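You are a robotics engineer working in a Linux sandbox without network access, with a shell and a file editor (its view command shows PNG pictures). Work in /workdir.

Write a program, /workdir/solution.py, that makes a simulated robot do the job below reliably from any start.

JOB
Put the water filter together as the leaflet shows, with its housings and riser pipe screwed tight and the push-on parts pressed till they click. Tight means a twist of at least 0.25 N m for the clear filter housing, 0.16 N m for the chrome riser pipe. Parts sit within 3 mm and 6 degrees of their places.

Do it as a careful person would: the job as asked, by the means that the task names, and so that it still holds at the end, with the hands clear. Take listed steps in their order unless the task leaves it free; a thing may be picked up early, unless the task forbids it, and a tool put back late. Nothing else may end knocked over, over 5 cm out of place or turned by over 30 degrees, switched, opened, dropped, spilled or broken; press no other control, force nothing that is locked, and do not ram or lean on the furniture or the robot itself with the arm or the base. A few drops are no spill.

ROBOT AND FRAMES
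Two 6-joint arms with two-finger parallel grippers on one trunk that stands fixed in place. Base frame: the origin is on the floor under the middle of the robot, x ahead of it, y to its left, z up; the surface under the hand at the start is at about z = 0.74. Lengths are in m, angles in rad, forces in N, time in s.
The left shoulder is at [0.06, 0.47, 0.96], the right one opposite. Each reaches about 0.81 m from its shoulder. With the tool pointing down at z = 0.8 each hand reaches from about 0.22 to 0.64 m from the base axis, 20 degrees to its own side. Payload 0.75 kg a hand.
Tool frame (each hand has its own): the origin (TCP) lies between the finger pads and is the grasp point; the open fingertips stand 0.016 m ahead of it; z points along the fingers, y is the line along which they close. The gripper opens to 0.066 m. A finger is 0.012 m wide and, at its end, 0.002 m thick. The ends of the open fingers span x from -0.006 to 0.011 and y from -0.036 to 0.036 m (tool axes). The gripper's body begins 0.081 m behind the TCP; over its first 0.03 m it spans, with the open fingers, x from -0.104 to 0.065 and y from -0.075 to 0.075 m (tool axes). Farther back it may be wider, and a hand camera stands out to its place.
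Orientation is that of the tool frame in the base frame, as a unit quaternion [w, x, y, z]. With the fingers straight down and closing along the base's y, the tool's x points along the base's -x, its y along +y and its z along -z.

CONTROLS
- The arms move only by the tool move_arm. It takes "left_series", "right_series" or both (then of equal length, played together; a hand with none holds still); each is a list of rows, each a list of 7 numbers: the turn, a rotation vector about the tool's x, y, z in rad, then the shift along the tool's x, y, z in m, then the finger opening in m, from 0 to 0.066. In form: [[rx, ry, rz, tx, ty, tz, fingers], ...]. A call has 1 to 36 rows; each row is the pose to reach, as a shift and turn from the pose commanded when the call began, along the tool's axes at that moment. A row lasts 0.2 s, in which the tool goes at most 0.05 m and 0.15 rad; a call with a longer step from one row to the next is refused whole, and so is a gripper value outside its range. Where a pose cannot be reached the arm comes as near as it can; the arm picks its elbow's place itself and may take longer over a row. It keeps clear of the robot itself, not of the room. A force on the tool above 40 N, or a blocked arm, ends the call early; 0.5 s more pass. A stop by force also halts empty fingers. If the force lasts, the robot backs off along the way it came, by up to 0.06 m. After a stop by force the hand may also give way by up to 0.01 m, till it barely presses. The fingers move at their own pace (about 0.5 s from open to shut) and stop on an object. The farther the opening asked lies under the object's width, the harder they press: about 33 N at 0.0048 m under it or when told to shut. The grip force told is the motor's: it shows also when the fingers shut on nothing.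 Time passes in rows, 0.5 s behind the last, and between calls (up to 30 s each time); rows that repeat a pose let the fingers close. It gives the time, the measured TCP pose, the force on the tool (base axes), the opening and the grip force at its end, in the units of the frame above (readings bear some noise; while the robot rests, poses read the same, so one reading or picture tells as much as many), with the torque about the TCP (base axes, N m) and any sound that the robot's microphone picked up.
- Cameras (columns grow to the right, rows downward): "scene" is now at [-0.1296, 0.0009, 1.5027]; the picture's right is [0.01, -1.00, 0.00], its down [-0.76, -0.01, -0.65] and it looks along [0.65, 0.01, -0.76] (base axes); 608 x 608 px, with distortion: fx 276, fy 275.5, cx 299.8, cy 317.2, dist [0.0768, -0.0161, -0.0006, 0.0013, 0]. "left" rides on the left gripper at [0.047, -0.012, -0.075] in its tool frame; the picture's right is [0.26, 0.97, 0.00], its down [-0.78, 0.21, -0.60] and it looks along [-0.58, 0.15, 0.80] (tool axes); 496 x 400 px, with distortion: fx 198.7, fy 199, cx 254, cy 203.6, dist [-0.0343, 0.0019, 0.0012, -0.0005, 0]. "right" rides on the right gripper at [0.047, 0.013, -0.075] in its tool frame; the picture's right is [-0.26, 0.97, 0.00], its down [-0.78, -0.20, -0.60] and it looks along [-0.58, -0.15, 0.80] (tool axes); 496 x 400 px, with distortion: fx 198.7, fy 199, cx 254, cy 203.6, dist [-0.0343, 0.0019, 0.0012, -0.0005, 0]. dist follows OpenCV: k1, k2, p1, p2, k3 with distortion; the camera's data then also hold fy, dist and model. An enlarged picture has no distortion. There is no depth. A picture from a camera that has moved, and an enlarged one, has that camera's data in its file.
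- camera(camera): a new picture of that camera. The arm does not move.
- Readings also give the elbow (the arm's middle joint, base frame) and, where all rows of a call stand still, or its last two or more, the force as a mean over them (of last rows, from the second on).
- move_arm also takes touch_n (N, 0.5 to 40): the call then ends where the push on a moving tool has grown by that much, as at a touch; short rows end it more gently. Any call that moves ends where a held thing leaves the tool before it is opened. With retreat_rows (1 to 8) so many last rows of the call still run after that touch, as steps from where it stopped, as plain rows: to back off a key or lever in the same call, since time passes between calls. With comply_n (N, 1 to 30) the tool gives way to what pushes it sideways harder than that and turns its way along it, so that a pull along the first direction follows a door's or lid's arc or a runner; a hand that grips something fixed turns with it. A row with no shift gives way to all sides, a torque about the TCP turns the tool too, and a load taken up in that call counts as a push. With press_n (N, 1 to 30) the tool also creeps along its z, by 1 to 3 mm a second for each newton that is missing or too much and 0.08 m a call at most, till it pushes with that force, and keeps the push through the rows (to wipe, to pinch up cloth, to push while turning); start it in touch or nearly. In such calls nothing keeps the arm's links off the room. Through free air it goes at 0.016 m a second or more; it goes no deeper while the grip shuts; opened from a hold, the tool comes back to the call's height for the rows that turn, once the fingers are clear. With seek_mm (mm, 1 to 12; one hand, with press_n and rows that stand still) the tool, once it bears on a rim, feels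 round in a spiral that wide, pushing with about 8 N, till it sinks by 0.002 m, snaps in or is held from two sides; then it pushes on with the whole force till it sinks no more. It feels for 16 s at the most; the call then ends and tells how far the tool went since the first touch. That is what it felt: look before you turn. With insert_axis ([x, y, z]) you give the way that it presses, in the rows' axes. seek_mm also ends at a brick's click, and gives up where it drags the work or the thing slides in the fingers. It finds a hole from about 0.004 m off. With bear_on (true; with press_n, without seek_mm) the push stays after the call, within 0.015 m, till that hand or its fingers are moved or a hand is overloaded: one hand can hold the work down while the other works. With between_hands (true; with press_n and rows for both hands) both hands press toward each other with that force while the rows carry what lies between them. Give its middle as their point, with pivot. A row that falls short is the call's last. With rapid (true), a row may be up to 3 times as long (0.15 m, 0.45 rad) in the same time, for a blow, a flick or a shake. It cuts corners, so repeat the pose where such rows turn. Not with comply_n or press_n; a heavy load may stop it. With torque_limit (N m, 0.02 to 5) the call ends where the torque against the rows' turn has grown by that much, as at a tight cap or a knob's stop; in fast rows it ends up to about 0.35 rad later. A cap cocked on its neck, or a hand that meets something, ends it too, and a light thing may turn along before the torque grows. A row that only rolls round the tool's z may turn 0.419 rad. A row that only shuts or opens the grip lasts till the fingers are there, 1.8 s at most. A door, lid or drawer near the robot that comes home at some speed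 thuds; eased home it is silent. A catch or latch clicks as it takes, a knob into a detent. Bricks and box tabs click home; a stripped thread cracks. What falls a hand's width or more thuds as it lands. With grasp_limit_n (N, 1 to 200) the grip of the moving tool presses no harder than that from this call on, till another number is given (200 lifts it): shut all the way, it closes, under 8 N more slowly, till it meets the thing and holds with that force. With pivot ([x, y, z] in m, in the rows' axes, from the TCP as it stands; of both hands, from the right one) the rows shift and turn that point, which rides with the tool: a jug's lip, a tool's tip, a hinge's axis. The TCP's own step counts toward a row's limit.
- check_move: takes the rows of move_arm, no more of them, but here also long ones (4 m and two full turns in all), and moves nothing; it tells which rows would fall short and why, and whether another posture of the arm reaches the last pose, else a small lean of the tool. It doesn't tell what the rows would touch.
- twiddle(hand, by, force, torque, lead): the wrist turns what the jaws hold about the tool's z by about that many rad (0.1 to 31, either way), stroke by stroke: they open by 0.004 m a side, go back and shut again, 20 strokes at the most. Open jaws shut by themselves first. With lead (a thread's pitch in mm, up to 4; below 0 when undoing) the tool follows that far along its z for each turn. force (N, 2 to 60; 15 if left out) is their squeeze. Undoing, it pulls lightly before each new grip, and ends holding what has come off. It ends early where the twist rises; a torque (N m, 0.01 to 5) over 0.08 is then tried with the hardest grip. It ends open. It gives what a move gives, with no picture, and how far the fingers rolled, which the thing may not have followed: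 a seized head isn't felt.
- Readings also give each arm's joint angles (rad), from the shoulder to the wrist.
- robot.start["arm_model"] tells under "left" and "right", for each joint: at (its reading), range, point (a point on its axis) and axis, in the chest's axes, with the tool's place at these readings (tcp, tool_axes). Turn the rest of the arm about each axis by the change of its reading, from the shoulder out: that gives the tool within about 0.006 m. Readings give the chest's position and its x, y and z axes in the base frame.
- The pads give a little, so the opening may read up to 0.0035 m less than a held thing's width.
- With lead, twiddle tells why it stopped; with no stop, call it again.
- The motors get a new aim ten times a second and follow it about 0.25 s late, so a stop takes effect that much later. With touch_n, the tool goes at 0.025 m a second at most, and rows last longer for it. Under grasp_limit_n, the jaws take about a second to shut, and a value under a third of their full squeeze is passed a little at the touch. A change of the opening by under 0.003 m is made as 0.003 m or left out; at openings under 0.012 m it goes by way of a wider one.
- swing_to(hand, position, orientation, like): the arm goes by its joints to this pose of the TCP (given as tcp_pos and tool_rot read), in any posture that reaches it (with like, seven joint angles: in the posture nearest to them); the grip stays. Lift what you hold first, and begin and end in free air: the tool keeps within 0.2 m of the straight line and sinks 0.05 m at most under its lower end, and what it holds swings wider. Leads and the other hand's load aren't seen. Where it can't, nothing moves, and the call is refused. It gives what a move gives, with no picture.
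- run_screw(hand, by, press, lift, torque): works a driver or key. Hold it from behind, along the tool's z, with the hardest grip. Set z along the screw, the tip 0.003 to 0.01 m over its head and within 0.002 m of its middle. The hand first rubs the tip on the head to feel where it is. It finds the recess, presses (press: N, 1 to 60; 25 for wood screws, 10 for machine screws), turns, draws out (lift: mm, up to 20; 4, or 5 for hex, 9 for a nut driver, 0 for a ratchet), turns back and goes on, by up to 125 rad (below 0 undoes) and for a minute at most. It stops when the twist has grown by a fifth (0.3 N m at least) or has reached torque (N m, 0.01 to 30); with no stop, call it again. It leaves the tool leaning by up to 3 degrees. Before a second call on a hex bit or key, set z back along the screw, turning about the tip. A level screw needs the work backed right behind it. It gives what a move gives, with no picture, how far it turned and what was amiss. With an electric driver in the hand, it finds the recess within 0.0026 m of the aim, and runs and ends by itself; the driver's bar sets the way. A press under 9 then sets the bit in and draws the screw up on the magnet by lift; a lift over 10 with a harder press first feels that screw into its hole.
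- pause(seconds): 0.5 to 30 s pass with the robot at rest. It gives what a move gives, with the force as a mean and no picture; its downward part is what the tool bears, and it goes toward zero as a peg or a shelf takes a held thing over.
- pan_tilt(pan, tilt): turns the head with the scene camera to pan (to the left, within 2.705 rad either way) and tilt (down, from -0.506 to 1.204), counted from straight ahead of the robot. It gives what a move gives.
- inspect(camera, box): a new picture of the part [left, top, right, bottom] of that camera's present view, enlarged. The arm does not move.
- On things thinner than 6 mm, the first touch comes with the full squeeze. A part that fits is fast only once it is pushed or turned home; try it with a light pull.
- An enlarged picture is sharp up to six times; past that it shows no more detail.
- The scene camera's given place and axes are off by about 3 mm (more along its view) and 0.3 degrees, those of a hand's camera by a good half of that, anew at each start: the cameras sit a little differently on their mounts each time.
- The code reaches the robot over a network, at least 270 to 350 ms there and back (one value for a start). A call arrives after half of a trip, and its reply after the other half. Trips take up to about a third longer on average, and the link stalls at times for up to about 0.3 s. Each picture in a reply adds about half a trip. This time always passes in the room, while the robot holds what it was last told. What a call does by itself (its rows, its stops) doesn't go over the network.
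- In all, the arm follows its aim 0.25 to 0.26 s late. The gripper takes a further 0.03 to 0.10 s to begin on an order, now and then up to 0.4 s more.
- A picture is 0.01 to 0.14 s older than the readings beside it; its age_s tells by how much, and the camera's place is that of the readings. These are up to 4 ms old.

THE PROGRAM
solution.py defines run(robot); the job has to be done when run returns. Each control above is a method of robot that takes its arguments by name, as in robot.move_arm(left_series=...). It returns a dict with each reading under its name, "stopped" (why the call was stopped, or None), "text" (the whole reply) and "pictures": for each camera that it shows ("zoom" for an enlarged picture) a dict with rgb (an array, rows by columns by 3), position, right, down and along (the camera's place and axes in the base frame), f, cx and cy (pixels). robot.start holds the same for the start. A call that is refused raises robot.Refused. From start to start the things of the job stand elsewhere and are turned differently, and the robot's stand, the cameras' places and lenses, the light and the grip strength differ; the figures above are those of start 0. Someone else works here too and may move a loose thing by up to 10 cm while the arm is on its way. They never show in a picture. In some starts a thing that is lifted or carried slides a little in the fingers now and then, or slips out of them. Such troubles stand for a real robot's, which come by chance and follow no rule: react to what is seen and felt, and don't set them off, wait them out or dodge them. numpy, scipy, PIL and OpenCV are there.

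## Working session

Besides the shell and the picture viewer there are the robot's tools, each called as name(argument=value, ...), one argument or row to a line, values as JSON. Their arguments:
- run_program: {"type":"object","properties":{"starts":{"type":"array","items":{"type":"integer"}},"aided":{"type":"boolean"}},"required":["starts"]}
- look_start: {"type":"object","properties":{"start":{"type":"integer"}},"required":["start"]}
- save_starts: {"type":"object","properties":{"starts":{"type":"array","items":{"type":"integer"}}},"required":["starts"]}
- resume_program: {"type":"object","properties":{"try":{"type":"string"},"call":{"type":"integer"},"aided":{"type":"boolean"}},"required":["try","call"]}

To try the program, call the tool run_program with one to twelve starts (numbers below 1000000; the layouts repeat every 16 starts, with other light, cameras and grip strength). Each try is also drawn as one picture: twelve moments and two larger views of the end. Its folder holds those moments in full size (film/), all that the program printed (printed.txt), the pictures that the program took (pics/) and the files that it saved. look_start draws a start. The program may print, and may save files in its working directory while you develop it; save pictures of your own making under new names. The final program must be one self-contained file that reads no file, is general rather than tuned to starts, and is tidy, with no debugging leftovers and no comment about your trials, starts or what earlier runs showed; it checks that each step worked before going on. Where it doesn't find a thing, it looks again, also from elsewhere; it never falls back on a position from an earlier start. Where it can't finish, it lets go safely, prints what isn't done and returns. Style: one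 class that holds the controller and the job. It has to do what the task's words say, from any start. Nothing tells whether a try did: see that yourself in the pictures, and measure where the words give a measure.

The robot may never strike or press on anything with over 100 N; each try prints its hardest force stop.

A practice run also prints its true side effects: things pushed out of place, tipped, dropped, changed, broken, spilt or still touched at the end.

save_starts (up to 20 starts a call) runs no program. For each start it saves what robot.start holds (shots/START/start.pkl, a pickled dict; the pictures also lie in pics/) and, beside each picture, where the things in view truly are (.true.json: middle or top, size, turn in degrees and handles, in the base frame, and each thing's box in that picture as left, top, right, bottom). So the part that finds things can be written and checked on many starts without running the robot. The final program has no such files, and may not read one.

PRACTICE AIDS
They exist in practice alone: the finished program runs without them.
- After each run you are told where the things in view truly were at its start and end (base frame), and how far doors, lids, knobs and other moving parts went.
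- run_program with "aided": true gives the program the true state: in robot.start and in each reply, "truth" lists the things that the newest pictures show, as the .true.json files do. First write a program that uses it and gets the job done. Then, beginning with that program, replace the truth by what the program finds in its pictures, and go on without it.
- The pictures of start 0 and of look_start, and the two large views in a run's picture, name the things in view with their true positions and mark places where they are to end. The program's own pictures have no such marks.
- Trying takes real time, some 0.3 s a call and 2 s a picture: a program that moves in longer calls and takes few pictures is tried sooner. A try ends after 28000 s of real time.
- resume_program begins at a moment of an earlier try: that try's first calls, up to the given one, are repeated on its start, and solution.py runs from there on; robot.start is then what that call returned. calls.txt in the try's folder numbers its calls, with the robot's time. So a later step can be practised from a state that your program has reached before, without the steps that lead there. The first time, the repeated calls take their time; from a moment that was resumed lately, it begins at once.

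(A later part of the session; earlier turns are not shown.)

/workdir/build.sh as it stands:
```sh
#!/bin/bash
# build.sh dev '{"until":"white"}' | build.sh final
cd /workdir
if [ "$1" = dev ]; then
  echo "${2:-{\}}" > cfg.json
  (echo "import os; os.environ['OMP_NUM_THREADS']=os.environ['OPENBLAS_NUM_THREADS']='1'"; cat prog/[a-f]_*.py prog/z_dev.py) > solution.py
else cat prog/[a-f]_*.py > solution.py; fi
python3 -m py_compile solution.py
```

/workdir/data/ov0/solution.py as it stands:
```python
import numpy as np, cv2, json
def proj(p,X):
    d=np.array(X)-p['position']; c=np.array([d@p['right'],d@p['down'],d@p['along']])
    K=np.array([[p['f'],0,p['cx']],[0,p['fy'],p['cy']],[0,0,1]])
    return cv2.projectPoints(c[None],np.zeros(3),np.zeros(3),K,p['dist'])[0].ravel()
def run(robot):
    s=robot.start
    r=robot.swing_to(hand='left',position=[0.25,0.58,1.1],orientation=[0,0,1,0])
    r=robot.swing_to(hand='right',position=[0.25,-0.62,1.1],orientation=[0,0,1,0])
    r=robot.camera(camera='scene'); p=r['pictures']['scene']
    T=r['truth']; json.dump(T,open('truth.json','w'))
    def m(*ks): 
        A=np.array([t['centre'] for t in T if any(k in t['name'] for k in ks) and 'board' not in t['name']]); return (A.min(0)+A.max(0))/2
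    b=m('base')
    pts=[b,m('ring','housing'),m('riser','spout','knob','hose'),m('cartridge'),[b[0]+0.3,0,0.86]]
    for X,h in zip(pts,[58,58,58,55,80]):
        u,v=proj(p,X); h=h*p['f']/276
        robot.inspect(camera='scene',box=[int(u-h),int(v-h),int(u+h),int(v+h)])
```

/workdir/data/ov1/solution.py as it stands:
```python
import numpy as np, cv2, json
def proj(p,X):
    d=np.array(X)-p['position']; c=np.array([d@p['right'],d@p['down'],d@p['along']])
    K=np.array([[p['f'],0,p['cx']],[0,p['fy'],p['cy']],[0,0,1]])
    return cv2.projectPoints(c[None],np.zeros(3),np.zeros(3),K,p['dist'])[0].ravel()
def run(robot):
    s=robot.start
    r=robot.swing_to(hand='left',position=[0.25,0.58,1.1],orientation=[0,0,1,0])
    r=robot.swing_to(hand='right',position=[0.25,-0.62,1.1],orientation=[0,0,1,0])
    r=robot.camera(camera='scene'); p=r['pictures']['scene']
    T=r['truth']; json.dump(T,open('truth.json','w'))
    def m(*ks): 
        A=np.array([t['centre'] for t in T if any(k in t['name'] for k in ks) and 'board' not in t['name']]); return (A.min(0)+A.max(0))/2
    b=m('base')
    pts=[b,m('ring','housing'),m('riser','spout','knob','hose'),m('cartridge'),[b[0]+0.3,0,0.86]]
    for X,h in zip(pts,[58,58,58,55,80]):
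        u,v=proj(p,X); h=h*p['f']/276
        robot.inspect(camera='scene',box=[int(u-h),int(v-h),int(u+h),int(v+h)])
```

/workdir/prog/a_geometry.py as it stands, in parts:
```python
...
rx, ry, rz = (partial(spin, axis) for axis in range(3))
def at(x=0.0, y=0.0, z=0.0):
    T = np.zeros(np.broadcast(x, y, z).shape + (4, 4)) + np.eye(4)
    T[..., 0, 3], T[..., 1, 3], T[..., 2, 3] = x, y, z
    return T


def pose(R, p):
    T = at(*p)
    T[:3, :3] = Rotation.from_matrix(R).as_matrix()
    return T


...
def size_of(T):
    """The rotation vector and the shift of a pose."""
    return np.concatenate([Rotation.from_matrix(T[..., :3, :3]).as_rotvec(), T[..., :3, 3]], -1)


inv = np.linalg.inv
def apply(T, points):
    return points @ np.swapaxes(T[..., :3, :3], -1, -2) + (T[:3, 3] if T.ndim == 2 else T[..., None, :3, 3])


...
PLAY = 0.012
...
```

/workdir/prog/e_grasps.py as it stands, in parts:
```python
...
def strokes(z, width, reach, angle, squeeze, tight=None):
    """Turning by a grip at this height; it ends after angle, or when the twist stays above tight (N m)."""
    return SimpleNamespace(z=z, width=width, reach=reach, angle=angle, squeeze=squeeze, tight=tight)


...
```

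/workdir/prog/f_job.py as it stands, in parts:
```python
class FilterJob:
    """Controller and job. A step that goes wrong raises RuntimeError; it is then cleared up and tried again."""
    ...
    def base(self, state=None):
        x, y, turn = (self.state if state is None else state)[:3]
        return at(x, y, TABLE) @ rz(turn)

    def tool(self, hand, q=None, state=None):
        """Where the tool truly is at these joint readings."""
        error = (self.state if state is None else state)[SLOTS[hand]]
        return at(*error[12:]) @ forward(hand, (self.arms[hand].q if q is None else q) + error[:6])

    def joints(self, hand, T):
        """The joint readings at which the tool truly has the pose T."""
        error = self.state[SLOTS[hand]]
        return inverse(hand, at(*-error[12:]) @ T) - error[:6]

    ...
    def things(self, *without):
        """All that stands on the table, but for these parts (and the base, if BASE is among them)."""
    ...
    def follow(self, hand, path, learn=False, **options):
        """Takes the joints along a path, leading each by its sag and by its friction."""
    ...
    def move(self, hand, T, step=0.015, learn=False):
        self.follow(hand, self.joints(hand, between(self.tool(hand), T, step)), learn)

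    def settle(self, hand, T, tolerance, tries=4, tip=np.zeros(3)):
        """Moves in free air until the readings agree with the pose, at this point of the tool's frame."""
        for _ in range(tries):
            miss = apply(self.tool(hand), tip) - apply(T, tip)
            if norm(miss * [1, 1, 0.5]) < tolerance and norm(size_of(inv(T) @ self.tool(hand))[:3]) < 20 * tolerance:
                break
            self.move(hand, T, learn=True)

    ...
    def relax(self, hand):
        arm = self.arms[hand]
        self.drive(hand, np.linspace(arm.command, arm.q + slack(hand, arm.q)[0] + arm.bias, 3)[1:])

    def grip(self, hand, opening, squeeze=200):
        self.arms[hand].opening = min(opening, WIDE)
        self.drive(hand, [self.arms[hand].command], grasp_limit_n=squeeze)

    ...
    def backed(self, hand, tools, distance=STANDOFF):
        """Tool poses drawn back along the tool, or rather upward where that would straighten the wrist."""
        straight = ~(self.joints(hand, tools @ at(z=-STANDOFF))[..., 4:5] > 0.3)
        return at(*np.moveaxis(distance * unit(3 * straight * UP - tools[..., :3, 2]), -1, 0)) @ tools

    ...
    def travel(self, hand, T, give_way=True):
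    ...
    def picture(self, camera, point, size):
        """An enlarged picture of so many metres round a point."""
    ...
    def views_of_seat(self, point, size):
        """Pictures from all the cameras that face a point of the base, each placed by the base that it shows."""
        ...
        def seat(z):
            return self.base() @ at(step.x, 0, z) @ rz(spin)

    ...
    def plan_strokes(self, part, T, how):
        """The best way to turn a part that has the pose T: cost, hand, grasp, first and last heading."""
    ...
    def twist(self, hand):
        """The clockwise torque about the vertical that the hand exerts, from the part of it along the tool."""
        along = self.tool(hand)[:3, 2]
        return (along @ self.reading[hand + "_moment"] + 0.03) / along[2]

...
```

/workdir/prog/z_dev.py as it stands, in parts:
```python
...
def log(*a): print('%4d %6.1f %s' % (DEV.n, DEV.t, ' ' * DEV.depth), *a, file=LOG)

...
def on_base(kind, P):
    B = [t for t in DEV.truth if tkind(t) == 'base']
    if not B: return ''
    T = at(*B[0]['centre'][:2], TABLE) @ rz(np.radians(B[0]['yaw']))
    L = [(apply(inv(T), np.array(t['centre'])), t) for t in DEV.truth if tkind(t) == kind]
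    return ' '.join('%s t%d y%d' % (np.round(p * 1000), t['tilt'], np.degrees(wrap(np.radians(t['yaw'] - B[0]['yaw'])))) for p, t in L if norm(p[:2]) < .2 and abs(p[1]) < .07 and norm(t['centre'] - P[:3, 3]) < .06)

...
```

```bash
cd /workdir; for i in 3 5 10; do grep "ADVANCE spout" runs/041_start$i/log.txt | head -1 | cut -c1-40; done; cat > tmp/e30.py <<'EOF'
def experiment(s):
    step = s.steps[4][0]; part = step.part; how = step.strokes[1]; s.things()
    def yaw():
        s.picture('scene', part.pose[:3, 3], .4); return on_base('riser', part.pose @ at(z=.04))
    cost, hand, grasp, first, last = s.plan_strokes(part, part.pose, how); opening = how.width + PLAY + .004
    def tools(turned): return at(*apply(s.base(), part.seat[:3, 3])) @ rz(last - turned) @ grasp
    s.arms[hand].opening = opening
    s.travel(hand, s.backed(hand, tools(0))); s.views_of_seat(part.pose[:3, 3], .2); log('yaw', yaw())
    s.settle(hand, s.backed(hand, tools(0), .035), .002); s.move(hand, tools(0), .01)
    for n in range(5):
        s.settle(hand, tools(0), .0015, 2); s.grip(hand, 0, 200); o = ['%.2f' % FilterJob.twist(s, hand)]
        arc = np.linspace(0, min(last - first, .5), 6)
        for a in arc[1:]:
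            s.follow(hand, s.joints(hand, tools(np.array([a])))); d = size_of(s.tool(hand) @ inv(tools(a)))[:3]
            o.append('%.2f(lag%.0f op%.1f)' % (FilterJob.twist(s, hand), d[2] * 1000, s.reading[hand + '_opening'] * 1000))
        s.relax(hand); s.grip(hand, opening); s.follow(hand, s.joints(hand, tools(arc[:-1][::-1])), learn=True)
        log('STROKE', *o, yaw())
EOF
./build.sh dev '{"resume":"/workdir/runs/041_start10/st/1127.pkl","exp":"/workdir/tmp/e30.py"}'
```

```text
1274 2119.7  === ADVANCE spout cpu 105 (
1261 2181.7  === ADVANCE spout cpu 113 (
1127 1852.8  === ADVANCE spout cpu 93 ([
```

resume_program(
  try="041_start10",
  call=1127,
  aided=true,
)

```text
start 10: the program ran to its end; ended at 1925 s after 61 calls; force stops 0; side effects: none; picture: runs/042_start10/film.png
truly, at the start (base frame, m): white filter base middle [0.462, 0.039, 0.764], turned 23.0 degrees; red seal ring middle [0.361, 0.455, 0.757], turned 91.0 degrees; white sediment cartridge middle [0.646, -0.173, 0.78], turned 114.0 degrees; red seal ring middle [0.362, 0.377, 0.757], turned 91.0 degrees; black carbon cartridge middle [0.534, -0.128, 0.78], turned -10.0 degrees; red seal ring middle [0.364, 0.299, 0.757], turned 91.0 degrees; green mineral cartridge middle [0.54, -0.208, 0.788], turned 108.0 degrees; clear filter housing middle [0.451, 0.451, 0.774], turned -179.0 degrees; clear filter housing middle [0.462, 0.379, 0.774], turned 163.0 degrees; clear filter housing middle [0.494, 0.301, 0.793], turned 91.0 degrees; chrome riser pipe middle [0.316, -0.314, 0.759], turned -11.0 degrees; chrome swivel spout middle [0.318, -0.409, 0.757], turned -39.0 degrees; blue tap knob middle [0.392, -0.339, 0.756], turned -38.0 degrees; orange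 hose connector middle [0.319, -0.196, 0.76], turned -174.0 degrees; beige cartridge board middle [0.422, -0.311, 0.751], turned -89.0 degrees; green housing board middle [0.432, 0.378, 0.747], turned -89.0 degrees
truly, at the end (base frame, m): white filter base middle [0.445, 0.075, 0.764], turned 39.0 degrees; red seal ring middle [0.384, 0.026, 0.772], turned 125.0 degrees; white sediment cartridge middle [0.384, 0.026, 0.81], turned 153.0 degrees; red seal ring middle [0.446, 0.075, 0.772], turned 127.0 degrees; black carbon cartridge middle [0.446, 0.075, 0.81], turned 27.0 degrees; red seal ring middle [0.506, 0.123, 0.772], turned 127.0 degrees; green mineral cartridge middle [0.506, 0.124, 0.81], turned 42.0 degrees; clear filter housing middle [0.445, 0.075, 0.819], turned 138.0 degrees; clear filter housing middle [0.384, 0.026, 0.819], turned -128.0 degrees; clear filter housing middle [0.506, 0.123, 0.819], turned 20.0 degrees; chrome riser pipe middle [0.553, 0.161, 0.814], turned -71.0 degrees; chrome swivel spout middle [0.318, -0.409, 0.757], turned -39.0 degrees; blue tap knob middle [0.392, -0.339, 0.756], turned -38.0 degrees; orange hose connector middle [0.339, -0.01, 0.794], turned -71.0 degrees; water filter leaflet middle [0.789, 0.095, 0.873], turned -98.0 degrees; green housing board middle [0.432, 0.378, 0.747], turned -89.0 degrees
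```

```bash
cd /workdir; ls runs | tail -3; cut -c1-260 runs/042_start10/log.txt
```

```text
041_start5
041_start9
042_start10
1128    0.0  strokes left lean0.8d az0.0 z18 0.5 cost 7.0
1133 1857.8  yaw [138.  -0.  74.] t0 y-106
1138 1867.4  grip 0.0269 32.6
1147 1876.8  STROKE 0.09 0.24(lag10 op26.9) 0.31(lag14 op26.9) 0.33(lag19 op27.2) 0.18(lag9 op27.5) 0.27(lag19 op27.2) [138.  -0.  74.] t0 y-109
1158 1889.2  STROKE -0.05 0.08(lag3 op26.9) 0.34(lag15 op26.9) 0.38(lag20 op27.2) 0.21(lag10 op27.5) 0.17(lag12 op27.2) [137.   0.  74.] t0 y-109
1168 1901.0  STROKE 0.06 0.17(lag5 op26.9) 0.35(lag12 op26.9) 0.29(lag15 op26.9) 0.31(lag11 op27.2) 0.17(lag5 op26.9) [138.   1.  74.] t0 y-109
1178 1912.8  STROKE -0.21 0.20(lag11 op26.9) 0.35(lag15 op26.9) 0.28(lag20 op27.2) 0.19(lag15 op27.2) 0.05(lag2 op26.9) [138.   1.  74.] t0 y-109
1188 1924.5  STROKE -0.09 0.24(lag12 op26.9) 0.27(lag15 op26.9) 0.32(lag17 op26.9) 0.28(lag12 op27.2) 0.16(lag7 op26.9) [138.  -1.  74.] t0 y-110
1188 1924.5  END cpu 3 mem 130 undone ['spout', 'knob']
```

```bash
cd /workdir && wc -l prog/*.py && cat build.sh && cat cfg.json && sed -n 1,200p prog/e_grasps.py
```

```text
   245 prog/a_geometry.py
   156 prog/b_shapes.py
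   197 prog/c_vision.py
   221 prog/d_survey.py
   130 prog/e_grasps.py
   898 prog/f_job.py
   153 prog/z_dev.py
  2000 total
#!/bin/bash
# build.sh dev '{"until":"white"}' | build.sh final
cd /workdir
if [ "$1" = dev ]; then
  echo "${2:-{\}}" > cfg.json
  (echo "import os; os.environ['OMP_NUM_THREADS']=os.environ['OPENBLAS_NUM_THREADS']='1'"; cat prog/[a-f]_*.py prog/z_dev.py) > solution.py
else cat prog/[a-f]_*.py > solution.py; fi
python3 -m py_compile solution.py
{"resume":"/workdir/runs/041_start10/st/1127.pkl","exp":"/workdir/tmp/e30.py"}


# ---------------------------------------------------------------- grasps

STANDOFF, CRUISE = 0.065, 0.86
AZIMUTHS = np.arange(24) * PI / 12
LEANS = (0, 0.2, 0.4, 0.6, 0.8, 1.0, 1.2, 1.4)

# Where a part can be held: height, width, and how much less good that is than the best hold.
CARTRIDGE_HOLDS = [(0.064, 0.0286, 0), (0.045, 0.0286, 0.4), (0.072, 0.0286, 0.8)]
HOLDS = {
    "ring": [(-0.001, 0.004, 0), (0.001, 0.004, 0.7), (0.003, 0.004, 1.2)],
    "white": CARTRIDGE_HOLDS, "black": CARTRIDGE_HOLDS, "green": CARTRIDGE_HOLDS,
    "housing": [(0.062, 0.0508, 0), (0.046, 0.0508, 0.4)],
    "connector": [(0.019, 0.018, 0), (0.022, 0.018, 0.3)],
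    "riser": [(0.05, 0.015, 0), (0.066, 0.015, 0.3), (0.034, 0.015, 0.4)],
    "spout": [(0.007, 0.024, 0), (0.013, 0.024, 0), (0.019, 0.024, 0), (0.033, 0.007, 2)],
    "knob": [(0.009, 0.0256, 0)],
}


def hold(z, lean, roll, reach, y=0.0):
    """The tool in a part's frame, when the part's axis passes between the pads, reach beyond the TCP."""
    return at(0, y, z) @ aim(0, lean, roll) @ at(-0.003, 0, -reach)


@lru_cache(maxsize=None)
def grasps(kind):
    """All the ways to hold a part, each at all azimuths: tool poses in its frame, widths and costs."""
    leans = {"ring": LEANS[1:6], "knob": np.arange(0, 3.1, 0.2)}.get(kind, LEANS)
    reaches = {"ring": (0.016,), "housing": (0.002,)}.get(kind, (0.005, 0.0085, 0.012))
    found = []
    for (z, width, cost), lean, roll, reach in product(HOLDS[kind], leans, (0, PI), reaches):
        poses = rz(AZIMUTHS) @ hold(z, lean, roll, reach, 0.0245 * (kind == "ring"))
        points = apply(inv(poses if kind == "spout" else poses[:1]), SHAPES[kind].hull)
        clash = (in_gripper(points, width + 0.003, 0) | in_gripper(points, width + PLAY, 0)).any(1)
        cost += 0.4 * lean + 12 * (reach - reaches[0]) + 1.2e4 * (reach - reaches[0]) ** 2
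        if not clash.all():
            found.append((poses, width, np.where(clash, np.inf, np.full(len(poses), cost))))
    return [np.array(column) for column in zip(*found)]


def obstacles(things):
    """The map of heights, widened by several margins (mm)."""
    heights = relief(things)
    return {margin: widened(heights, margin / 1000) for margin in (-2, 2, 6, 14, 28)}


def depth_in(heights, points):
    """How far the deepest of each set of points lies in the map."""
    return (heights[cells(points)] - points[..., 2]).max(-1)


def crowding(maps, hand, q, tools, widths):
    """How close the arm comes to other things in each of these poses; infinite where it would hit them."""
    body = np.concatenate([apply(tools, BODY), apply(links(hand, q)[1], FOREARM)], -2)
    cost = np.where(depth_in(maps[14], body) > -0.006, np.inf, 0.7 * (depth_in(maps[28], body) > -0.02))
    free = np.isfinite(cost)
    fingers = apply(tools[free], fingers_at(widths[free]))
    where = cells(fingers)
    depth = {margin: (maps[margin][where] - fingers[..., 2]).max(-1) for margin in (-2, 2, 6, 14)}
    cost[free] += (np.where(depth[-2] > 0.0015, np.inf, 0) + 0.4 * (depth[2] > -0.0015)
                   + np.clip((depth[2] - 0.001) * 1200, 0, 5) + np.clip((depth[6] - 0.002) * 200, 0, 1.2)
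                   + np.clip((depth[14] - 0.003) * 50, 0, 0.4))
    return cost


def best_pair(kind, picks, places, swivel):
    """The best hand and grasp for a pick and a place, and how the part is spun about its axis at the place.

    Only the spout's spin matters; swivel is the cost of turning it afterward.
    """
    poses, widths, costs = grasps(kind)
    spins = (AZIMUTHS - AZIMUTHS[:, None] + PI / 2) % (2 * PI) - PI / 2
    turning = np.where((spins > -0.6) & (spins < PI + 0.6), 2 + 0.5 * (abs(spins) + swivel), np.inf)
    turning[(kind != "spout") | np.eye(len(spins), dtype=bool)] = 0
    totals = {hand: (costs + picks[hand])[:, :, None] + places[hand][:, None] + turning for hand in picks if hand in places}
    hand = min(totals, key=lambda hand: totals[hand].min())
    k, before, after = np.unravel_index(totals[hand].argmin(), totals[hand].shape)
    return {"cost": totals[hand].min(), "hand": hand, "grasp": poses[k, before], "width": widths[k], "spin": spins[before, after]}


def best_stretch(costs, lengths):
    """The run of samples that best combines length and ease: (cost, first index, last index)."""
    options = [(costs[k:k + n + 1].max() + costs[k:k + n + 1].mean() + 14 / n, k, k + n)
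               for n in lengths for k in range(len(costs) - n)]
    return min(options)


# ---------------------------------------------------------------- the job

def fitting(kind, x, stops, rest, seat, **ways):
    """A step. Heights of the part's foot over the table: where it meets things, where it rests, where it ends.

    reach is how far from a shoulder its seat may lie; behind is the same for a seat behind the housings.
    """
    return SimpleNamespace(kind=kind, x=x, stops=stops, rest=rest, seat=seat,
                           **{"reach": 0.69, "behind": 0.69, "pitch": 0, "strokes": (), "shoulder": None, **ways})


def strokes(z, width, reach, angle, squeeze, tight=None):
    """Turning by a grip at this height; it ends after angle, or when the twist stays above tight (N m)."""
    return SimpleNamespace(z=z, width=width, reach=reach, angle=angle, squeeze=squeeze, tight=tight)


LEAFLET_STEPS = [
    [fitting("ring", x, (0.044,), 0.0475, 0.030) for x in BOSS_X],
    [fitting(colour, x, (0.048,), 0.030, 0.030) for colour, x in zip(("white", "black", "green"), BOSS_X)],
    [fitting("housing", x, (0.11, 0.044), 0.0425, 0.0335, reach=0.67, pitch=0.003,
             strokes=[strokes(0.06, 0.0508, 0.002, 17.8, 20), strokes(0.06, 0.0508, 0.002, 9, 26, 0.26)])
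     for x in BOSS_X],
    [fitting("connector", SOCKET_X, (0.044,), 0.035, 0.0325, behind=0.5, shoulder=(0.028, 0.01))],
    [fitting("riser", STUD_X, (0.042,), 0.036, 0.030, reach=0.68, behind=0.44, pitch=0.0015,
             strokes=[strokes(0.062, 0.015, 0.003, 24, 20), strokes(0.01, 0.0276, 0.009, 9, 200, 0.18)])],
    [fitting("spout", STUD_X, (0.118,), 0.1085, 0.1065, shoulder=(0.0275, 0.007))],
    [fitting("knob", STUD_X, (0.1435,), 0.135, 0.133, shoulder=(0.016, 0))],
]
PIVOT_X, BOSS_WIDTH = 0.145, 0.0426
SWIVEL = strokes(0.0345, 0.007, 0.012, 0, 200)

# The unknowns: the base's place and turn, the scene camera's error, and for each arm the errors of its joints,
# of its camera's mount and of its shoulder's place.
SLOTS = {"scene": slice(3, 9), "left": slice(9, 24), "right": slice(24, 39)}
DOUBT = np.r_[10, 10, 30, 5, 5, 5, 3, 3, 5, [25, 10, 12, 45, 45, 45, 3, 3, 3, 1.5, 1.5, 2, 2, 2, 2] * 2] / 1000
DRIFT = np.r_[0.15, 0.15, 0.8, np.zeros(6), [0.3, 0.3, 0.3, 0.6, 0.6, 0.6, *np.zeros(9)] * 2] / 1000

# The scene camera's enlarged pictures of the table: middle and size. The last one fills the gaps.
TILES = [(0.405, y, 0.42) for y in (0.39, 0.13, -0.13, -0.39)] + [(0.72, y, 0.51) for y in (0.35, 0, -0.35)] + [(0.6, 0, 1.7)]
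PLAUSIBLE, SURE = 1.3, 1.8
MOST_MOVES, MOST_MISHAPS = 70, 16
```

```bash
cd /workdir && sed -n 1,420p prog/f_job.py
```

```text
class FilterJob:
    """Controller and job. A step that goes wrong raises RuntimeError; it is then cleared up and tried again."""

    def __init__(self, robot):
        self.robot, self.reading, self.snapped = robot, None, False
        self.lenses = {camera: as_view(picture) for camera, picture in robot.start["pictures"].items()}
        self.state, self.cov = np.zeros(len(DOUBT)), np.diag(DOUBT ** 2)
        self.arms = {hand: SimpleNamespace(q=None, command=None, bias=np.zeros(6), opening=WIDE, load=None, halted=False,
                                           unlucky=[], white=None) for hand in HANDS}
        self.note(robot.start)
        for hand, arm in self.arms.items():
            arm.mount = inv(forward(hand, arm.q)) @ self.lenses[hand].told
        self.steps = [[SimpleNamespace(**vars(step), part=None, turned=0, fast=False, done=False) for step in group] for group in LEAFLET_STEPS]
        self.parts = [SimpleNamespace(kind=step.kind, shape=SHAPES[step.kind], pose=None, seat=None, last=None, missed=[])
                      for group in self.steps for step in group]
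        self.props, self.assembly, self.built_in, self.front, self.drags = [], BASE, [], DECK[0], 0

    # ------------------------------------------------------------ what is known

    def note(self, reading):
        self.reading = reading
        self.snapped |= "snap" in str(reading.get("heard"))
        for hand, arm in self.arms.items():
            q = np.delete(reading[hand + "_joint angles"], 2)
            J, miss = jacobian(hand, q)[3:], reading[hand + "_tcp_pos"] - forward(hand, q)[:3, 3]
            arm.q = q + J.T @ np.linalg.solve(J @ J.T + 0.035 * np.eye(3), miss)

    def base(self, state=None):
        x, y, turn = (self.state if state is None else state)[:3]
        return at(x, y, TABLE) @ rz(turn)

    def tool(self, hand, q=None, state=None):
        """Where the tool truly is at these joint readings."""
        error = (self.state if state is None else state)[SLOTS[hand]]
        return at(*error[12:]) @ forward(hand, (self.arms[hand].q if q is None else q) + error[:6])

    def joints(self, hand, T):
        """The joint readings at which the tool truly has the pose T."""
        error = self.state[SLOTS[hand]]
        return inverse(hand, at(*-error[12:]) @ T) - error[:6]

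    def camera_pose(self, view, state):
        error = state[SLOTS[view.camera]]
        if view.camera == "scene":
            return self.lenses["scene"].told @ nudge(error) @ inv(self.lenses["scene"].told) @ view.told
        return self.tool(view.camera, view.q, state) @ inv(forward(view.camera, view.q)) @ view.told @ nudge(error[6:12])

    def things(self, *without):
        """All that stands on the table, but for these parts (and the base, if BASE is among them)."""
        for part in self.parts:
            if part.seat is not None:
                part.pose = self.base() @ part.seat
        things = self.props + [SimpleNamespace(shape=BASE, pose=self.base())] + self.parts
        return [thing for thing in things
                if thing.pose is not None and not any(other is thing or other is thing.shape for other in without)]

    def loose(self, kind=None):
        return [part for part in self.parts if part.pose is not None and part.seat is None and kind in (None, part.kind)]

    # ------------------------------------------------------------ moving

    def resync(self, hand):
        """Makes the robot's aim known again, by sending the arm to where it is, or else a little higher."""
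        arm = self.arms[hand]
        for rise in (0, 0.015, 0.04):
            q = arm.q + np.linalg.pinv(jacobian(hand, arm.q), 0.02) @ [0, 0, 0, rise / 2, 0, rise]
            arm.command, arm.bias = q + slack(hand, q)[0], np.zeros(6)
            T = forward(hand, arm.command)
            with suppress(self.robot.Refused):
                return self.note(self.robot.swing_to(
                    hand=hand, position=T[:3, 3].tolist(), like=np.insert(arm.command, 2, 0).tolist(),
                    orientation=np.roll(Rotation.from_matrix(T[:3, :3]).as_quat(), 1).tolist()))
        raise RuntimeError(f"the {hand} arm is stuck")

    def drive(self, hand, commands, **options):
        """Plays joint commands as rows of tool poses."""
        arm, stops = self.arms[hand], np.array([self.arms[hand].command, *commands])
        if np.isnan(stops).any():
            raise RuntimeError(f"a pose is out of the {hand} arm's reach")
        counts = (strides(forward(hand, stops)) / (3 if options.get("rapid") else 1)).astype(int) + 1
        rows = np.concatenate([np.linspace(a, b, count + 1)[1:] for a, b, count in zip(stops, stops[1:], counts)])
        for batch in np.array_split(rows, (len(rows) + 35) // 36):
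            series = size_of(inv(forward(hand, arm.command)) @ forward(hand, batch))
            self.note(self.robot.move_arm(**{hand + "_series": np.insert(series, 6, arm.opening, 1).tolist()}, **options))
            arm.command, stopped = batch[-1], self.reading["stopped"]
            arm.halted = bool(stopped)
            if stopped or "out of reach" in self.reading["text"]:
                self.resync(hand)
                raise RuntimeError(stopped or f"the {hand} arm fell short")

    def follow(self, hand, path, learn=False, **options):
        """Takes the joints along a path, leading each by its sag and by its friction."""
        arm, commands = self.arms[hand], []
        sag, friction = slack(hand, arm.q)
        side = np.clip((arm.command - arm.q - sag - arm.bias) / friction, -1, 1)
        for before, q in zip([arm.q, *path], path):
            side = np.clip(side + (q - before) / 0.0006, -1, 1)
            sag, friction = slack(hand, q)
            commands.append(q + sag + arm.bias + side * friction)
        self.drive(hand, commands, **options)
        if learn:
            arm.bias = np.clip(arm.bias + 0.3 * (path[-1] - arm.q), -0.008, 0.008)

    def move(self, hand, T, step=0.015, learn=False):
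        self.follow(hand, self.joints(hand, between(self.tool(hand), T, step)), learn)

    def settle(self, hand, T, tolerance, tries=4, tip=np.zeros(3)):
        """Moves in free air until the readings agree with the pose, at this point of the tool's frame."""
        for _ in range(tries):
            miss = apply(self.tool(hand), tip) - apply(T, tip)
            if norm(miss * [1, 1, 0.5]) < tolerance and norm(size_of(inv(T) @ self.tool(hand))[:3]) < 20 * tolerance:
                break
            self.move(hand, T, learn=True)

    def pushing(self, hand, T, force):
        """The joint command with which the tool, held at the pose T, exerts this force."""
        q = self.joints(hand, T)
        J, (sag, friction) = jacobian(hand, q), slack(hand, q)
        side = np.clip(3 * np.linalg.solve(J, np.r_[0, 0, 0, unit(force)]), -1, 1)
        return q + sag + self.arms[hand].bias + side * friction + J[3:].T @ force / STIFFNESS

    def press(self, hand, T, newtons):
        command = self.pushing(hand, T, -newtons * UP)
        self.drive(hand, [*np.linspace(self.arms[hand].command, command, 5)[1:], command])

    def relax(self, hand):
        arm = self.arms[hand]
        self.drive(hand, np.linspace(arm.command, arm.q + slack(hand, arm.q)[0] + arm.bias, 3)[1:])

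    def grip(self, hand, opening, squeeze=200):
        self.arms[hand].opening = min(opening, WIDE)
        self.drive(hand, [self.arms[hand].command], grasp_limit_n=squeeze)

    def grips(self, hand, width):
        return max(width - 0.005, 0.0008) < self.reading[hand + "_opening"] < width + 0.003

    def backed(self, hand, tools, distance=STANDOFF):
        """Tool poses drawn back along the tool, or rather upward where that would straighten the wrist."""
        straight = ~(self.joints(hand, tools @ at(z=-STANDOFF))[..., 4:5] > 0.3)
        return at(*np.moveaxis(distance * unit(3 * straight * UP - tools[..., :3, 2]), -1, 0)) @ tools

    def let_go(self, hand, width):
        """Opens the fingers and draws them back."""
        self.relax(hand)
        self.grip(hand, width + PLAY)
        self.arms[hand].load = None
        self.move(hand, self.backed(hand, self.tool(hand)))

    def route(self, hand, goal):
        """Joint angles that lead up, across and down to the goal, over the things on the table."""
        arm = self.arms[hand]
        points = np.r_[BODY, fingers_at(max(arm.opening - PLAY, 0))[::5]]
        if arm.load:
            points = np.r_[points, apply(inv(arm.load.grasp), arm.load.part.shape.hull[::4])]
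        heights = widened(relief(self.things()), 0.028)
        roomy, best = np.maximum(heights + 0.025, CRUISE), (np.inf, None)

        def rising(q, level):
            T = self.tool(hand, q)
            ladder = self.joints(hand, at(z=np.arange(0.025, level - apply(T, points)[:, 2].min() + 0.02, 0.025)) @ T)
            return [q, *ladder[np.cumsum(strain(ladder)) < np.inf]]

        for level, arch in product((0, CRUISE, 0.89, 0.92, 0.95), (0, 0.12, 0.3)):
            up, down = rising(arm.q, level), rising(goal, level)
            share = np.linspace(0, 1, 40)[:, None]
            across = up[-1] + share * (down[-1] - up[-1]) - arch * np.sqrt(4 * share * (1 - share)) * np.eye(6)[1]
            tools = self.tool(hand, across)
            swept = np.concatenate([apply(tools, points), apply(links(hand, across)[1], FOREARM)], 1)
            depth = over(depth_in(roomy, swept)) + 10 * over(depth_in(heights, swept))
            cost = 1000 * depth[1:] @ norm(np.diff(swept[..., :2], axis=0)).max(1) + 0.08 * len(up + down) + 3 * arch
            if cost < best[0]:
                gone = np.r_[0, np.cumsum(strides(tools))]
                marks = np.linspace(0, gone[-1], int(gone[-1] * 1.15) + 3)[1:]
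                best = (cost, [*up[1:], *np.transpose([np.interp(marks, gone, joint) for joint in across.T]), *down[-2::-1]])
        return np.array(best[1])

    def travel(self, hand, T, give_way=True):
        goal, other = self.joints(hand, T), OTHER[hand]
        if np.isnan(goal).any():
            raise RuntimeError(f"a pose is out of the {hand} arm's reach")
        path = self.route(hand, goal)
        if give_way and norm(skeleton(hand, path)[:, :, None] - skeleton(other, self.arms[other].q)).min() < 0.13:
            self.park(other)
        self.arms[hand].bias = np.zeros(6)
        self.follow(hand, path)

    def park(self, hand):
        T = at(0.27, -0.6 * SIDE[hand], 1.1) @ aim(-0.3 * SIDE[hand], 0)
        if norm(self.tool(hand)[:3, 3] - T[:3, 3]) > 0.04:
            self.travel(hand, T, give_way=False)

    def effort(self, hand, tools, widths, maps, rise=0.0):
        """The cost of each tool pose, from which the arm must also be able to draw back, and to rise by so much."""
        q = self.joints(hand, tools)
        lean = np.arccos(np.clip(-tools[..., 2, 2], -1, 1))
        off_deck = (tools[..., 0, 3] > DECK[0] + 0.06) | (tools[..., 2, 3] > 0.9)
        cost = np.where((lean < 1.42) & off_deck, strain(q) + 2 * over(lean - 0.9), np.inf)
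        for T in self.arms[hand].unlucky:
            cost += 1.2 * ((norm((tools - T)[..., :3, 3]) < 0.09) & (norm((tools - T)[..., :3, :3]).max(-1) < 0.35))
        fine = cost < 8
        for others in [self.backed(hand, tools[fine])] + [at(z=rise) @ tools[fine]] * (rise > 0):
            cost[fine] += 0.3 * strain(self.joints(hand, others))
        fine = cost < 8
        cost[fine] += crowding(maps, hand, q[fine], tools[fine], np.broadcast_to(widths, cost.shape)[fine])
        return np.where(fine, cost, np.inf)

    # ------------------------------------------------------------ looking

    def present_view(self, camera):
        """A camera's lens at its present pose."""
        view = SimpleNamespace(**vars(self.lenses[camera]), camera=camera)
        if camera != "scene":
            view.q = self.arms[camera].q
            view.told = forward(camera, view.q) @ self.arms[camera].mount
        view.pose = self.camera_pose(view, self.state)
        return view

    def picture(self, camera, point, size):
        """An enlarged picture of so many metres round a point."""
        whole = self.present_view(camera)
        frame = np.array(whole.rgb.shape[1::-1])
        half = np.minimum(max(size / 2 * scale_at(whole, point), frame[0] / 12), frame / 2)
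        middle = np.clip(project(whole, point), half, frame - half)
        box = np.r_[middle - half, middle + half].astype(int).tolist()
        view = as_view(self.robot.inspect(camera=camera, box=box)["pictures"]["zoom"])
        view.camera, view.play = camera, 0.0015
        if camera in HANDS:
            view.q = self.arms[camera].q = inverse(camera, view.told @ inv(self.arms[camera].mount))
        view.pose = self.camera_pose(view, self.state)
        return view

    def screen(self, views, *without):
        """Tells the views what stands in their way."""
        heights, arms, loads = relief(self.things(*without)), [], []
        for hand, arm in self.arms.items():
            frames = links(hand, arm.q + self.state[SLOTS[hand]][:6])
            arms.append(((*frames[:3], self.tool(hand)), self.reading[hand + "_opening"]))
            if arm.load and not any(arm.load.part is other for other in without):
                loads.append(SimpleNamespace(shape=arm.load.part.shape, pose=self.tool(hand) @ inv(arm.load.grasp)))
        for view in views:
            view.hides = blocker(view.pose[:3, 3], heights, arms, loads)
        return views

    def sight(self, view):
        """Finds the base in a picture, and learns from it where the base, the camera and its arm truly are."""
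        self.cov += np.diag(DRIFT ** 2)
        view.pose, view.play, view.on_base, base = self.camera_pose(view, self.state), 1e-5, None, self.base()
        self.screen([view], BASE, *self.built_in)
        centre = apply(base, self.assembly.centre)
        H = np.transpose([size_of(about(-centre, view.pose @ inv(self.camera_pose(view, state)) @ self.base(state) @ inv(base)))
                          for state in self.state + 1e-6 * np.eye(len(DOUBT))]) / 1e-6
        spread = H @ self.cov @ H.T
        found = track([view], self.assembly, base, 3 * spread + resting_prior(0.001, 0.001, 0.003, 0.003))
        if found.quality < 0.27 or found.count < 25:
            return False
        total = spread + 4 * found.cov + resting_prior(0.0002, 0.0002, 0.001, 0.001)
        total *= max(1.0, found.offset @ inv(total) @ found.offset / 25)
        gain = self.cov @ H.T @ inv(total)
        self.state, self.cov = self.state + gain @ found.offset, self.cov - gain @ total @ gain.T
        view.on_base = inv(found.pose) @ view.pose
        return True

    def views_of_seat(self, point, size):
        """Pictures from all the cameras that face a point of the base, each placed by the base that it shows."""
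        views = [self.picture(camera, point, size) for camera in ("scene", *HANDS)
                 if camera == "scene" or self.faces(camera, point, 0)]
        if not any([self.sight(view) for view in views]):
            raise RuntimeError("the base isn't where it was")
        for view in views:
            placed = view.on_base is not None
            view.pose = self.base() @ view.on_base if placed else self.camera_pose(view, self.state)
            view.play = 0.00015 if placed else 0.0015
        return views

    def faces(self, hand, point, border):
        view = self.present_view(hand)
        u, v = project(view, point) / view.rgb.shape[1::-1]
        return 0 < apply(inv(view.pose), point)[2] < 0.55 and border < u < 1 - border and border < v < 1 - 7 * border

    def look(self, hand, point, distance, turns=(-0.5, 0, 0.5), leans=(0.3, 0.6, 0.9), rolls=(0, PI)):
        """Points a hand's camera at a point, from the easiest of these directions that has a free view."""
        arm, maps = self.arms[hand], obstacles(self.things())
        turn, lean, roll, farther = grid(turns, leans, rolls, (1, 1.2, 1.45, 1.8)).T
        spot = apply(arm.mount, distance * farther[:, None] * unit(np.array([0, -0.55, 1])))
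        tools = at(*point) @ aim(bearing(point - SHOULDER[hand]) + turn, lean, roll) @ at(*-spot.T)
        cost = self.effort(hand, tools, WIDE, maps) + 3 * farther + 100 * over(0.9 - apply(tools, FINGERS)[..., 2].min(1))
        scene = unit(self.lenses["scene"].told[:3, 3] - point)
        for k in np.flatnonzero(cost < np.inf):
            eye, q = apply(tools[k], arm.mount[:3, 3]), self.joints(hand, tools[k])
            cost[k] += 3 * blocker(eye, maps[6], [], [])(point[None] + 0.045 * unit(eye - point))[0]
            cost[k] += 0.2 * abs(q - arm.q).max() + 30 * over(0.11 - norm(np.cross(skeleton(hand, q) - point, scene)).min())
        if cost.min() < np.inf:
            arm.opening = WIDE
            self.travel(hand, tools[cost.argmin()])
        return cost.min() < np.inf

    def calibrate(self, hand):
        """Learns the errors of an arm and of its camera, and how white looks to it, from pictures of the base."""
        centre, whites = apply(self.base(), 0.04 * UP), []
        for turn, lean, roll in ((0, 0.3, 0), (0.7, 0.7, 0), (0.5, 0.6, 1.3), (-0.5, 0.6, -1.3), (-0.7, 0.7, 0), (0, 0.8, 2.5)):
            if self.look(hand, centre, 0.2, (turn, turn / 2), (lean, lean + 0.2), (roll,)):
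                view = self.picture(hand, centre, 0.6)
                if self.sight(view):
                    whites.append(white_in(view.rgb) / np.median(view.rgb))
        self.park(hand)
        if len(whites) < 3:
            raise RuntimeError(f"the {hand} hand's camera didn't find the base")
        self.arms[hand].white = np.median(whites, 0)

    # ------------------------------------------------------------ finding things

    def paints_of(self, view):
        """A picture's paints on the free part of the table."""
        if view.camera == "scene":
            paints = paints_in(view.rgb, white_in(view.rgb))
        else:
            rows, columns = view.rgb.shape[:2]
            points = on_level(view, grid(np.linspace(0, rows, 60), np.linspace(0, columns, 60))[:, ::-1], TABLE + 0.03)
            free = (points[:, 0] > self.front - 0.02) & (abs(points[:, :2]) < [0.92, 0.66]).all(1) & ~view.hides(points)
            free = cv2.resize(cv2.erode(np.uint8(free.reshape(60, 60)), np.ones((3, 3))), (columns, rows))
            paints = paints_in(view.rgb, self.arms[view.camera].white * np.median(view.rgb))
            paints = {name: paint * free for name, paint in paints.items()}
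        for thing in self.things(GREEN_BOARD, BEIGE_BOARD):
            strike_out(view, paints, thing.shape, thing.pose)
        return paints

    def survey_table(self):
        """Finds the table's edge, the leaflet, the base and the boards. Gives the plan view that shows them."""
        for hand in HANDS:
            self.park(hand)
        plan = plan_view([self.picture("scene", np.array([x, y, TABLE]), size) for x, y, size in TILES])
        paints = paints_in(plan.rgb, white_in(plan.rgb))
        rows = np.flatnonzero(paints["wood"].mean(1) > 80).max() - 22
        plan.rgb, plan.camera, paints = plan.rgb[:rows], "scene", {name: paint[:rows] for name, paint in paints.items()}
        self.front, self.props = on_level(plan, np.array([0, rows]), TABLE)[0], []
        for thing in (LEAFLET, GREEN_BOARD, BEIGE_BOARD):
            score, T = locate_large(plan, paints, thing, 0.6)
            if score > 0.9:
                self.props.append(SimpleNamespace(shape=thing, pose=T))
                strike_out(plan, paints, thing, T)
        if not self.state.any() or not self.sight(self.picture("scene", self.base()[:3, 3], 0.4)):
            paints = paints_in(plan.rgb, white_in(plan.rgb))
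            score, T = locate_large(plan, paints, self.assembly, PI)
            if score < 1.2:
                raise RuntimeError("the base isn't found")
            self.shift_base(T, 0.01)
            self.sight(self.picture("scene", T[:3, 3], 0.4))
        return plan

    def shift_base(self, T, doubt):
        self.state[:3] = *T[:2, 3], bearing(T[:3, 0])
        self.doubt_base(doubt)

    def doubt_base(self, shift):
        self.cov[:3, :3] += np.diag([shift, shift, 5 * shift]) ** 2

    def examine(self, part, view, paints, seed, closely):
        """Looks with a second camera at a place where a part's paint shows, and fits the part to both pictures."""
        point = on_level(view, seed, TABLE + 0.03)
        camera = nearest_hand(point) if view.camera == "scene" else "scene"
        if camera in HANDS and closely:
            self.look(camera, point, 0.22, turns=(-0.9, 0.9))
        elif camera in HANDS and (not self.faces(camera, point, 0.08) or self.screen([self.present_view(camera)])[0].hides(point[None])):
            self.look(camera, point, 0.33)
        second = self.screen([self.picture(camera, point, 2 * part.shape.radius + 0.1)])
        score, T = locate([view] + second, paints, part.kind, seed, relief(self.things()))
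        refuted = sum(T is not None and norm(apply(T, part.shape.centre) - place) < 0.012 for place in part.missed)
        return SimpleNamespace(score=score, rank=score - 0.3 * refuted, pose=T, seed=seed)

    def find(self, part, view, paints):
        """Looks for a part at the patches of its paint in the view, and where it was last seen."""
        finds = []
        for seed in patches(view, paints, part.shape, 4) + ([] if part.last is None else [project(view, part.last)]):
            if in_frame(view, seed) and all(find.rank < SURE for find in finds):
                finds.append(self.examine(part, view, paints, seed, False))
        if finds and all(find.rank < SURE for find in finds):
            finds.append(self.examine(part, view, paints, max(finds, key=lambda find: find.rank).seed, True))
        finds = [find for find in finds if find.score > PLAUSIBLE]
        if finds:
            part.pose = max(finds, key=lambda find: find.rank).pose
            strike_out(view, paints, part.shape, part.pose)

    def survey(self, plan):
        """Checks the loose parts that are known, and looks for the others: from above, then from the hands."""
        for part in self.loose():
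            found = track(self.screen([plan], part), part.shape, part.pose, resting_prior(0.002, 0.001, 0.01, 0.03))
            if found.quality < 0.3:
                part.pose, part.last = None, apply(part.pose, part.shape.centre)
        plan.hides, paints = None, self.paints_of(plan)
        missing = sorted((part for part in self.parts if part.pose is None), key=lambda part: list(SHAPES).index(part.kind))
        for part in missing:
            self.find(part, plan, paints)
        for hand, (x, y) in product(HANDS, ((0.45, 0), (0.42, 0.3), (0.65, 0.2), (0.3, 0.1))):
            missing, point = [part for part in missing if part.pose is None], np.array([x, -y * SIDE[hand], TABLE])
            if missing and self.look(hand, point, 0.33, leans=(0.2, 0.5)):
                view = self.screen([self.picture(hand, point, 0.5)])[0]
                paints = self.paints_of(view)
                for part in missing:
                    self.find(part, view, paints)

    # ------------------------------------------------------------ planning

    def grasp_costs(self, kind, T, maps, rise=0.05, hands=HANDS):
        """For each hand, the cost of each grasp on a part at the pose T, from where it is also to rise."""
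        poses, widths, _ = grasps(kind)
        return {hand: self.effort(hand, T @ poses, widths[:, None], maps, rise) for hand in hands}

    def seat_costs(self, step, maps):
        z = step.rest if step.strokes else max(step.seat, step.rest - 0.003) if step.shoulder else step.rest
        return self.grasp_costs(step.kind, self.base() @ at(step.x, 0, z), maps, step.stops[0] + 0.02 - z)

    def rests(self, part, maps, hands):
        """Ways to put a part down on free, level places within easy reach of these hands: (pose, how unsteady)."""
        places = grid(np.arange(max(self.front + 0.02, DECK[0] + 0.11), 0.7, 0.015), np.arange(-0.5, 0.5, 0.015), [0])
        places[:, 2] = maps[-2][cells(places)]
        level = np.isclose(maps[2], TABLE) | (abs(maps[2] - TABLE - 0.008) < 0.0015)
        room = np.minimum(*[cv2.distanceTransform(np.uint8(area), cv2.DIST_L2, 5)[cells(places)] * CELL + spare
                            for area, spare in ((level, 0.015), (maps[2] < TABLE + 0.013, 0))])
```

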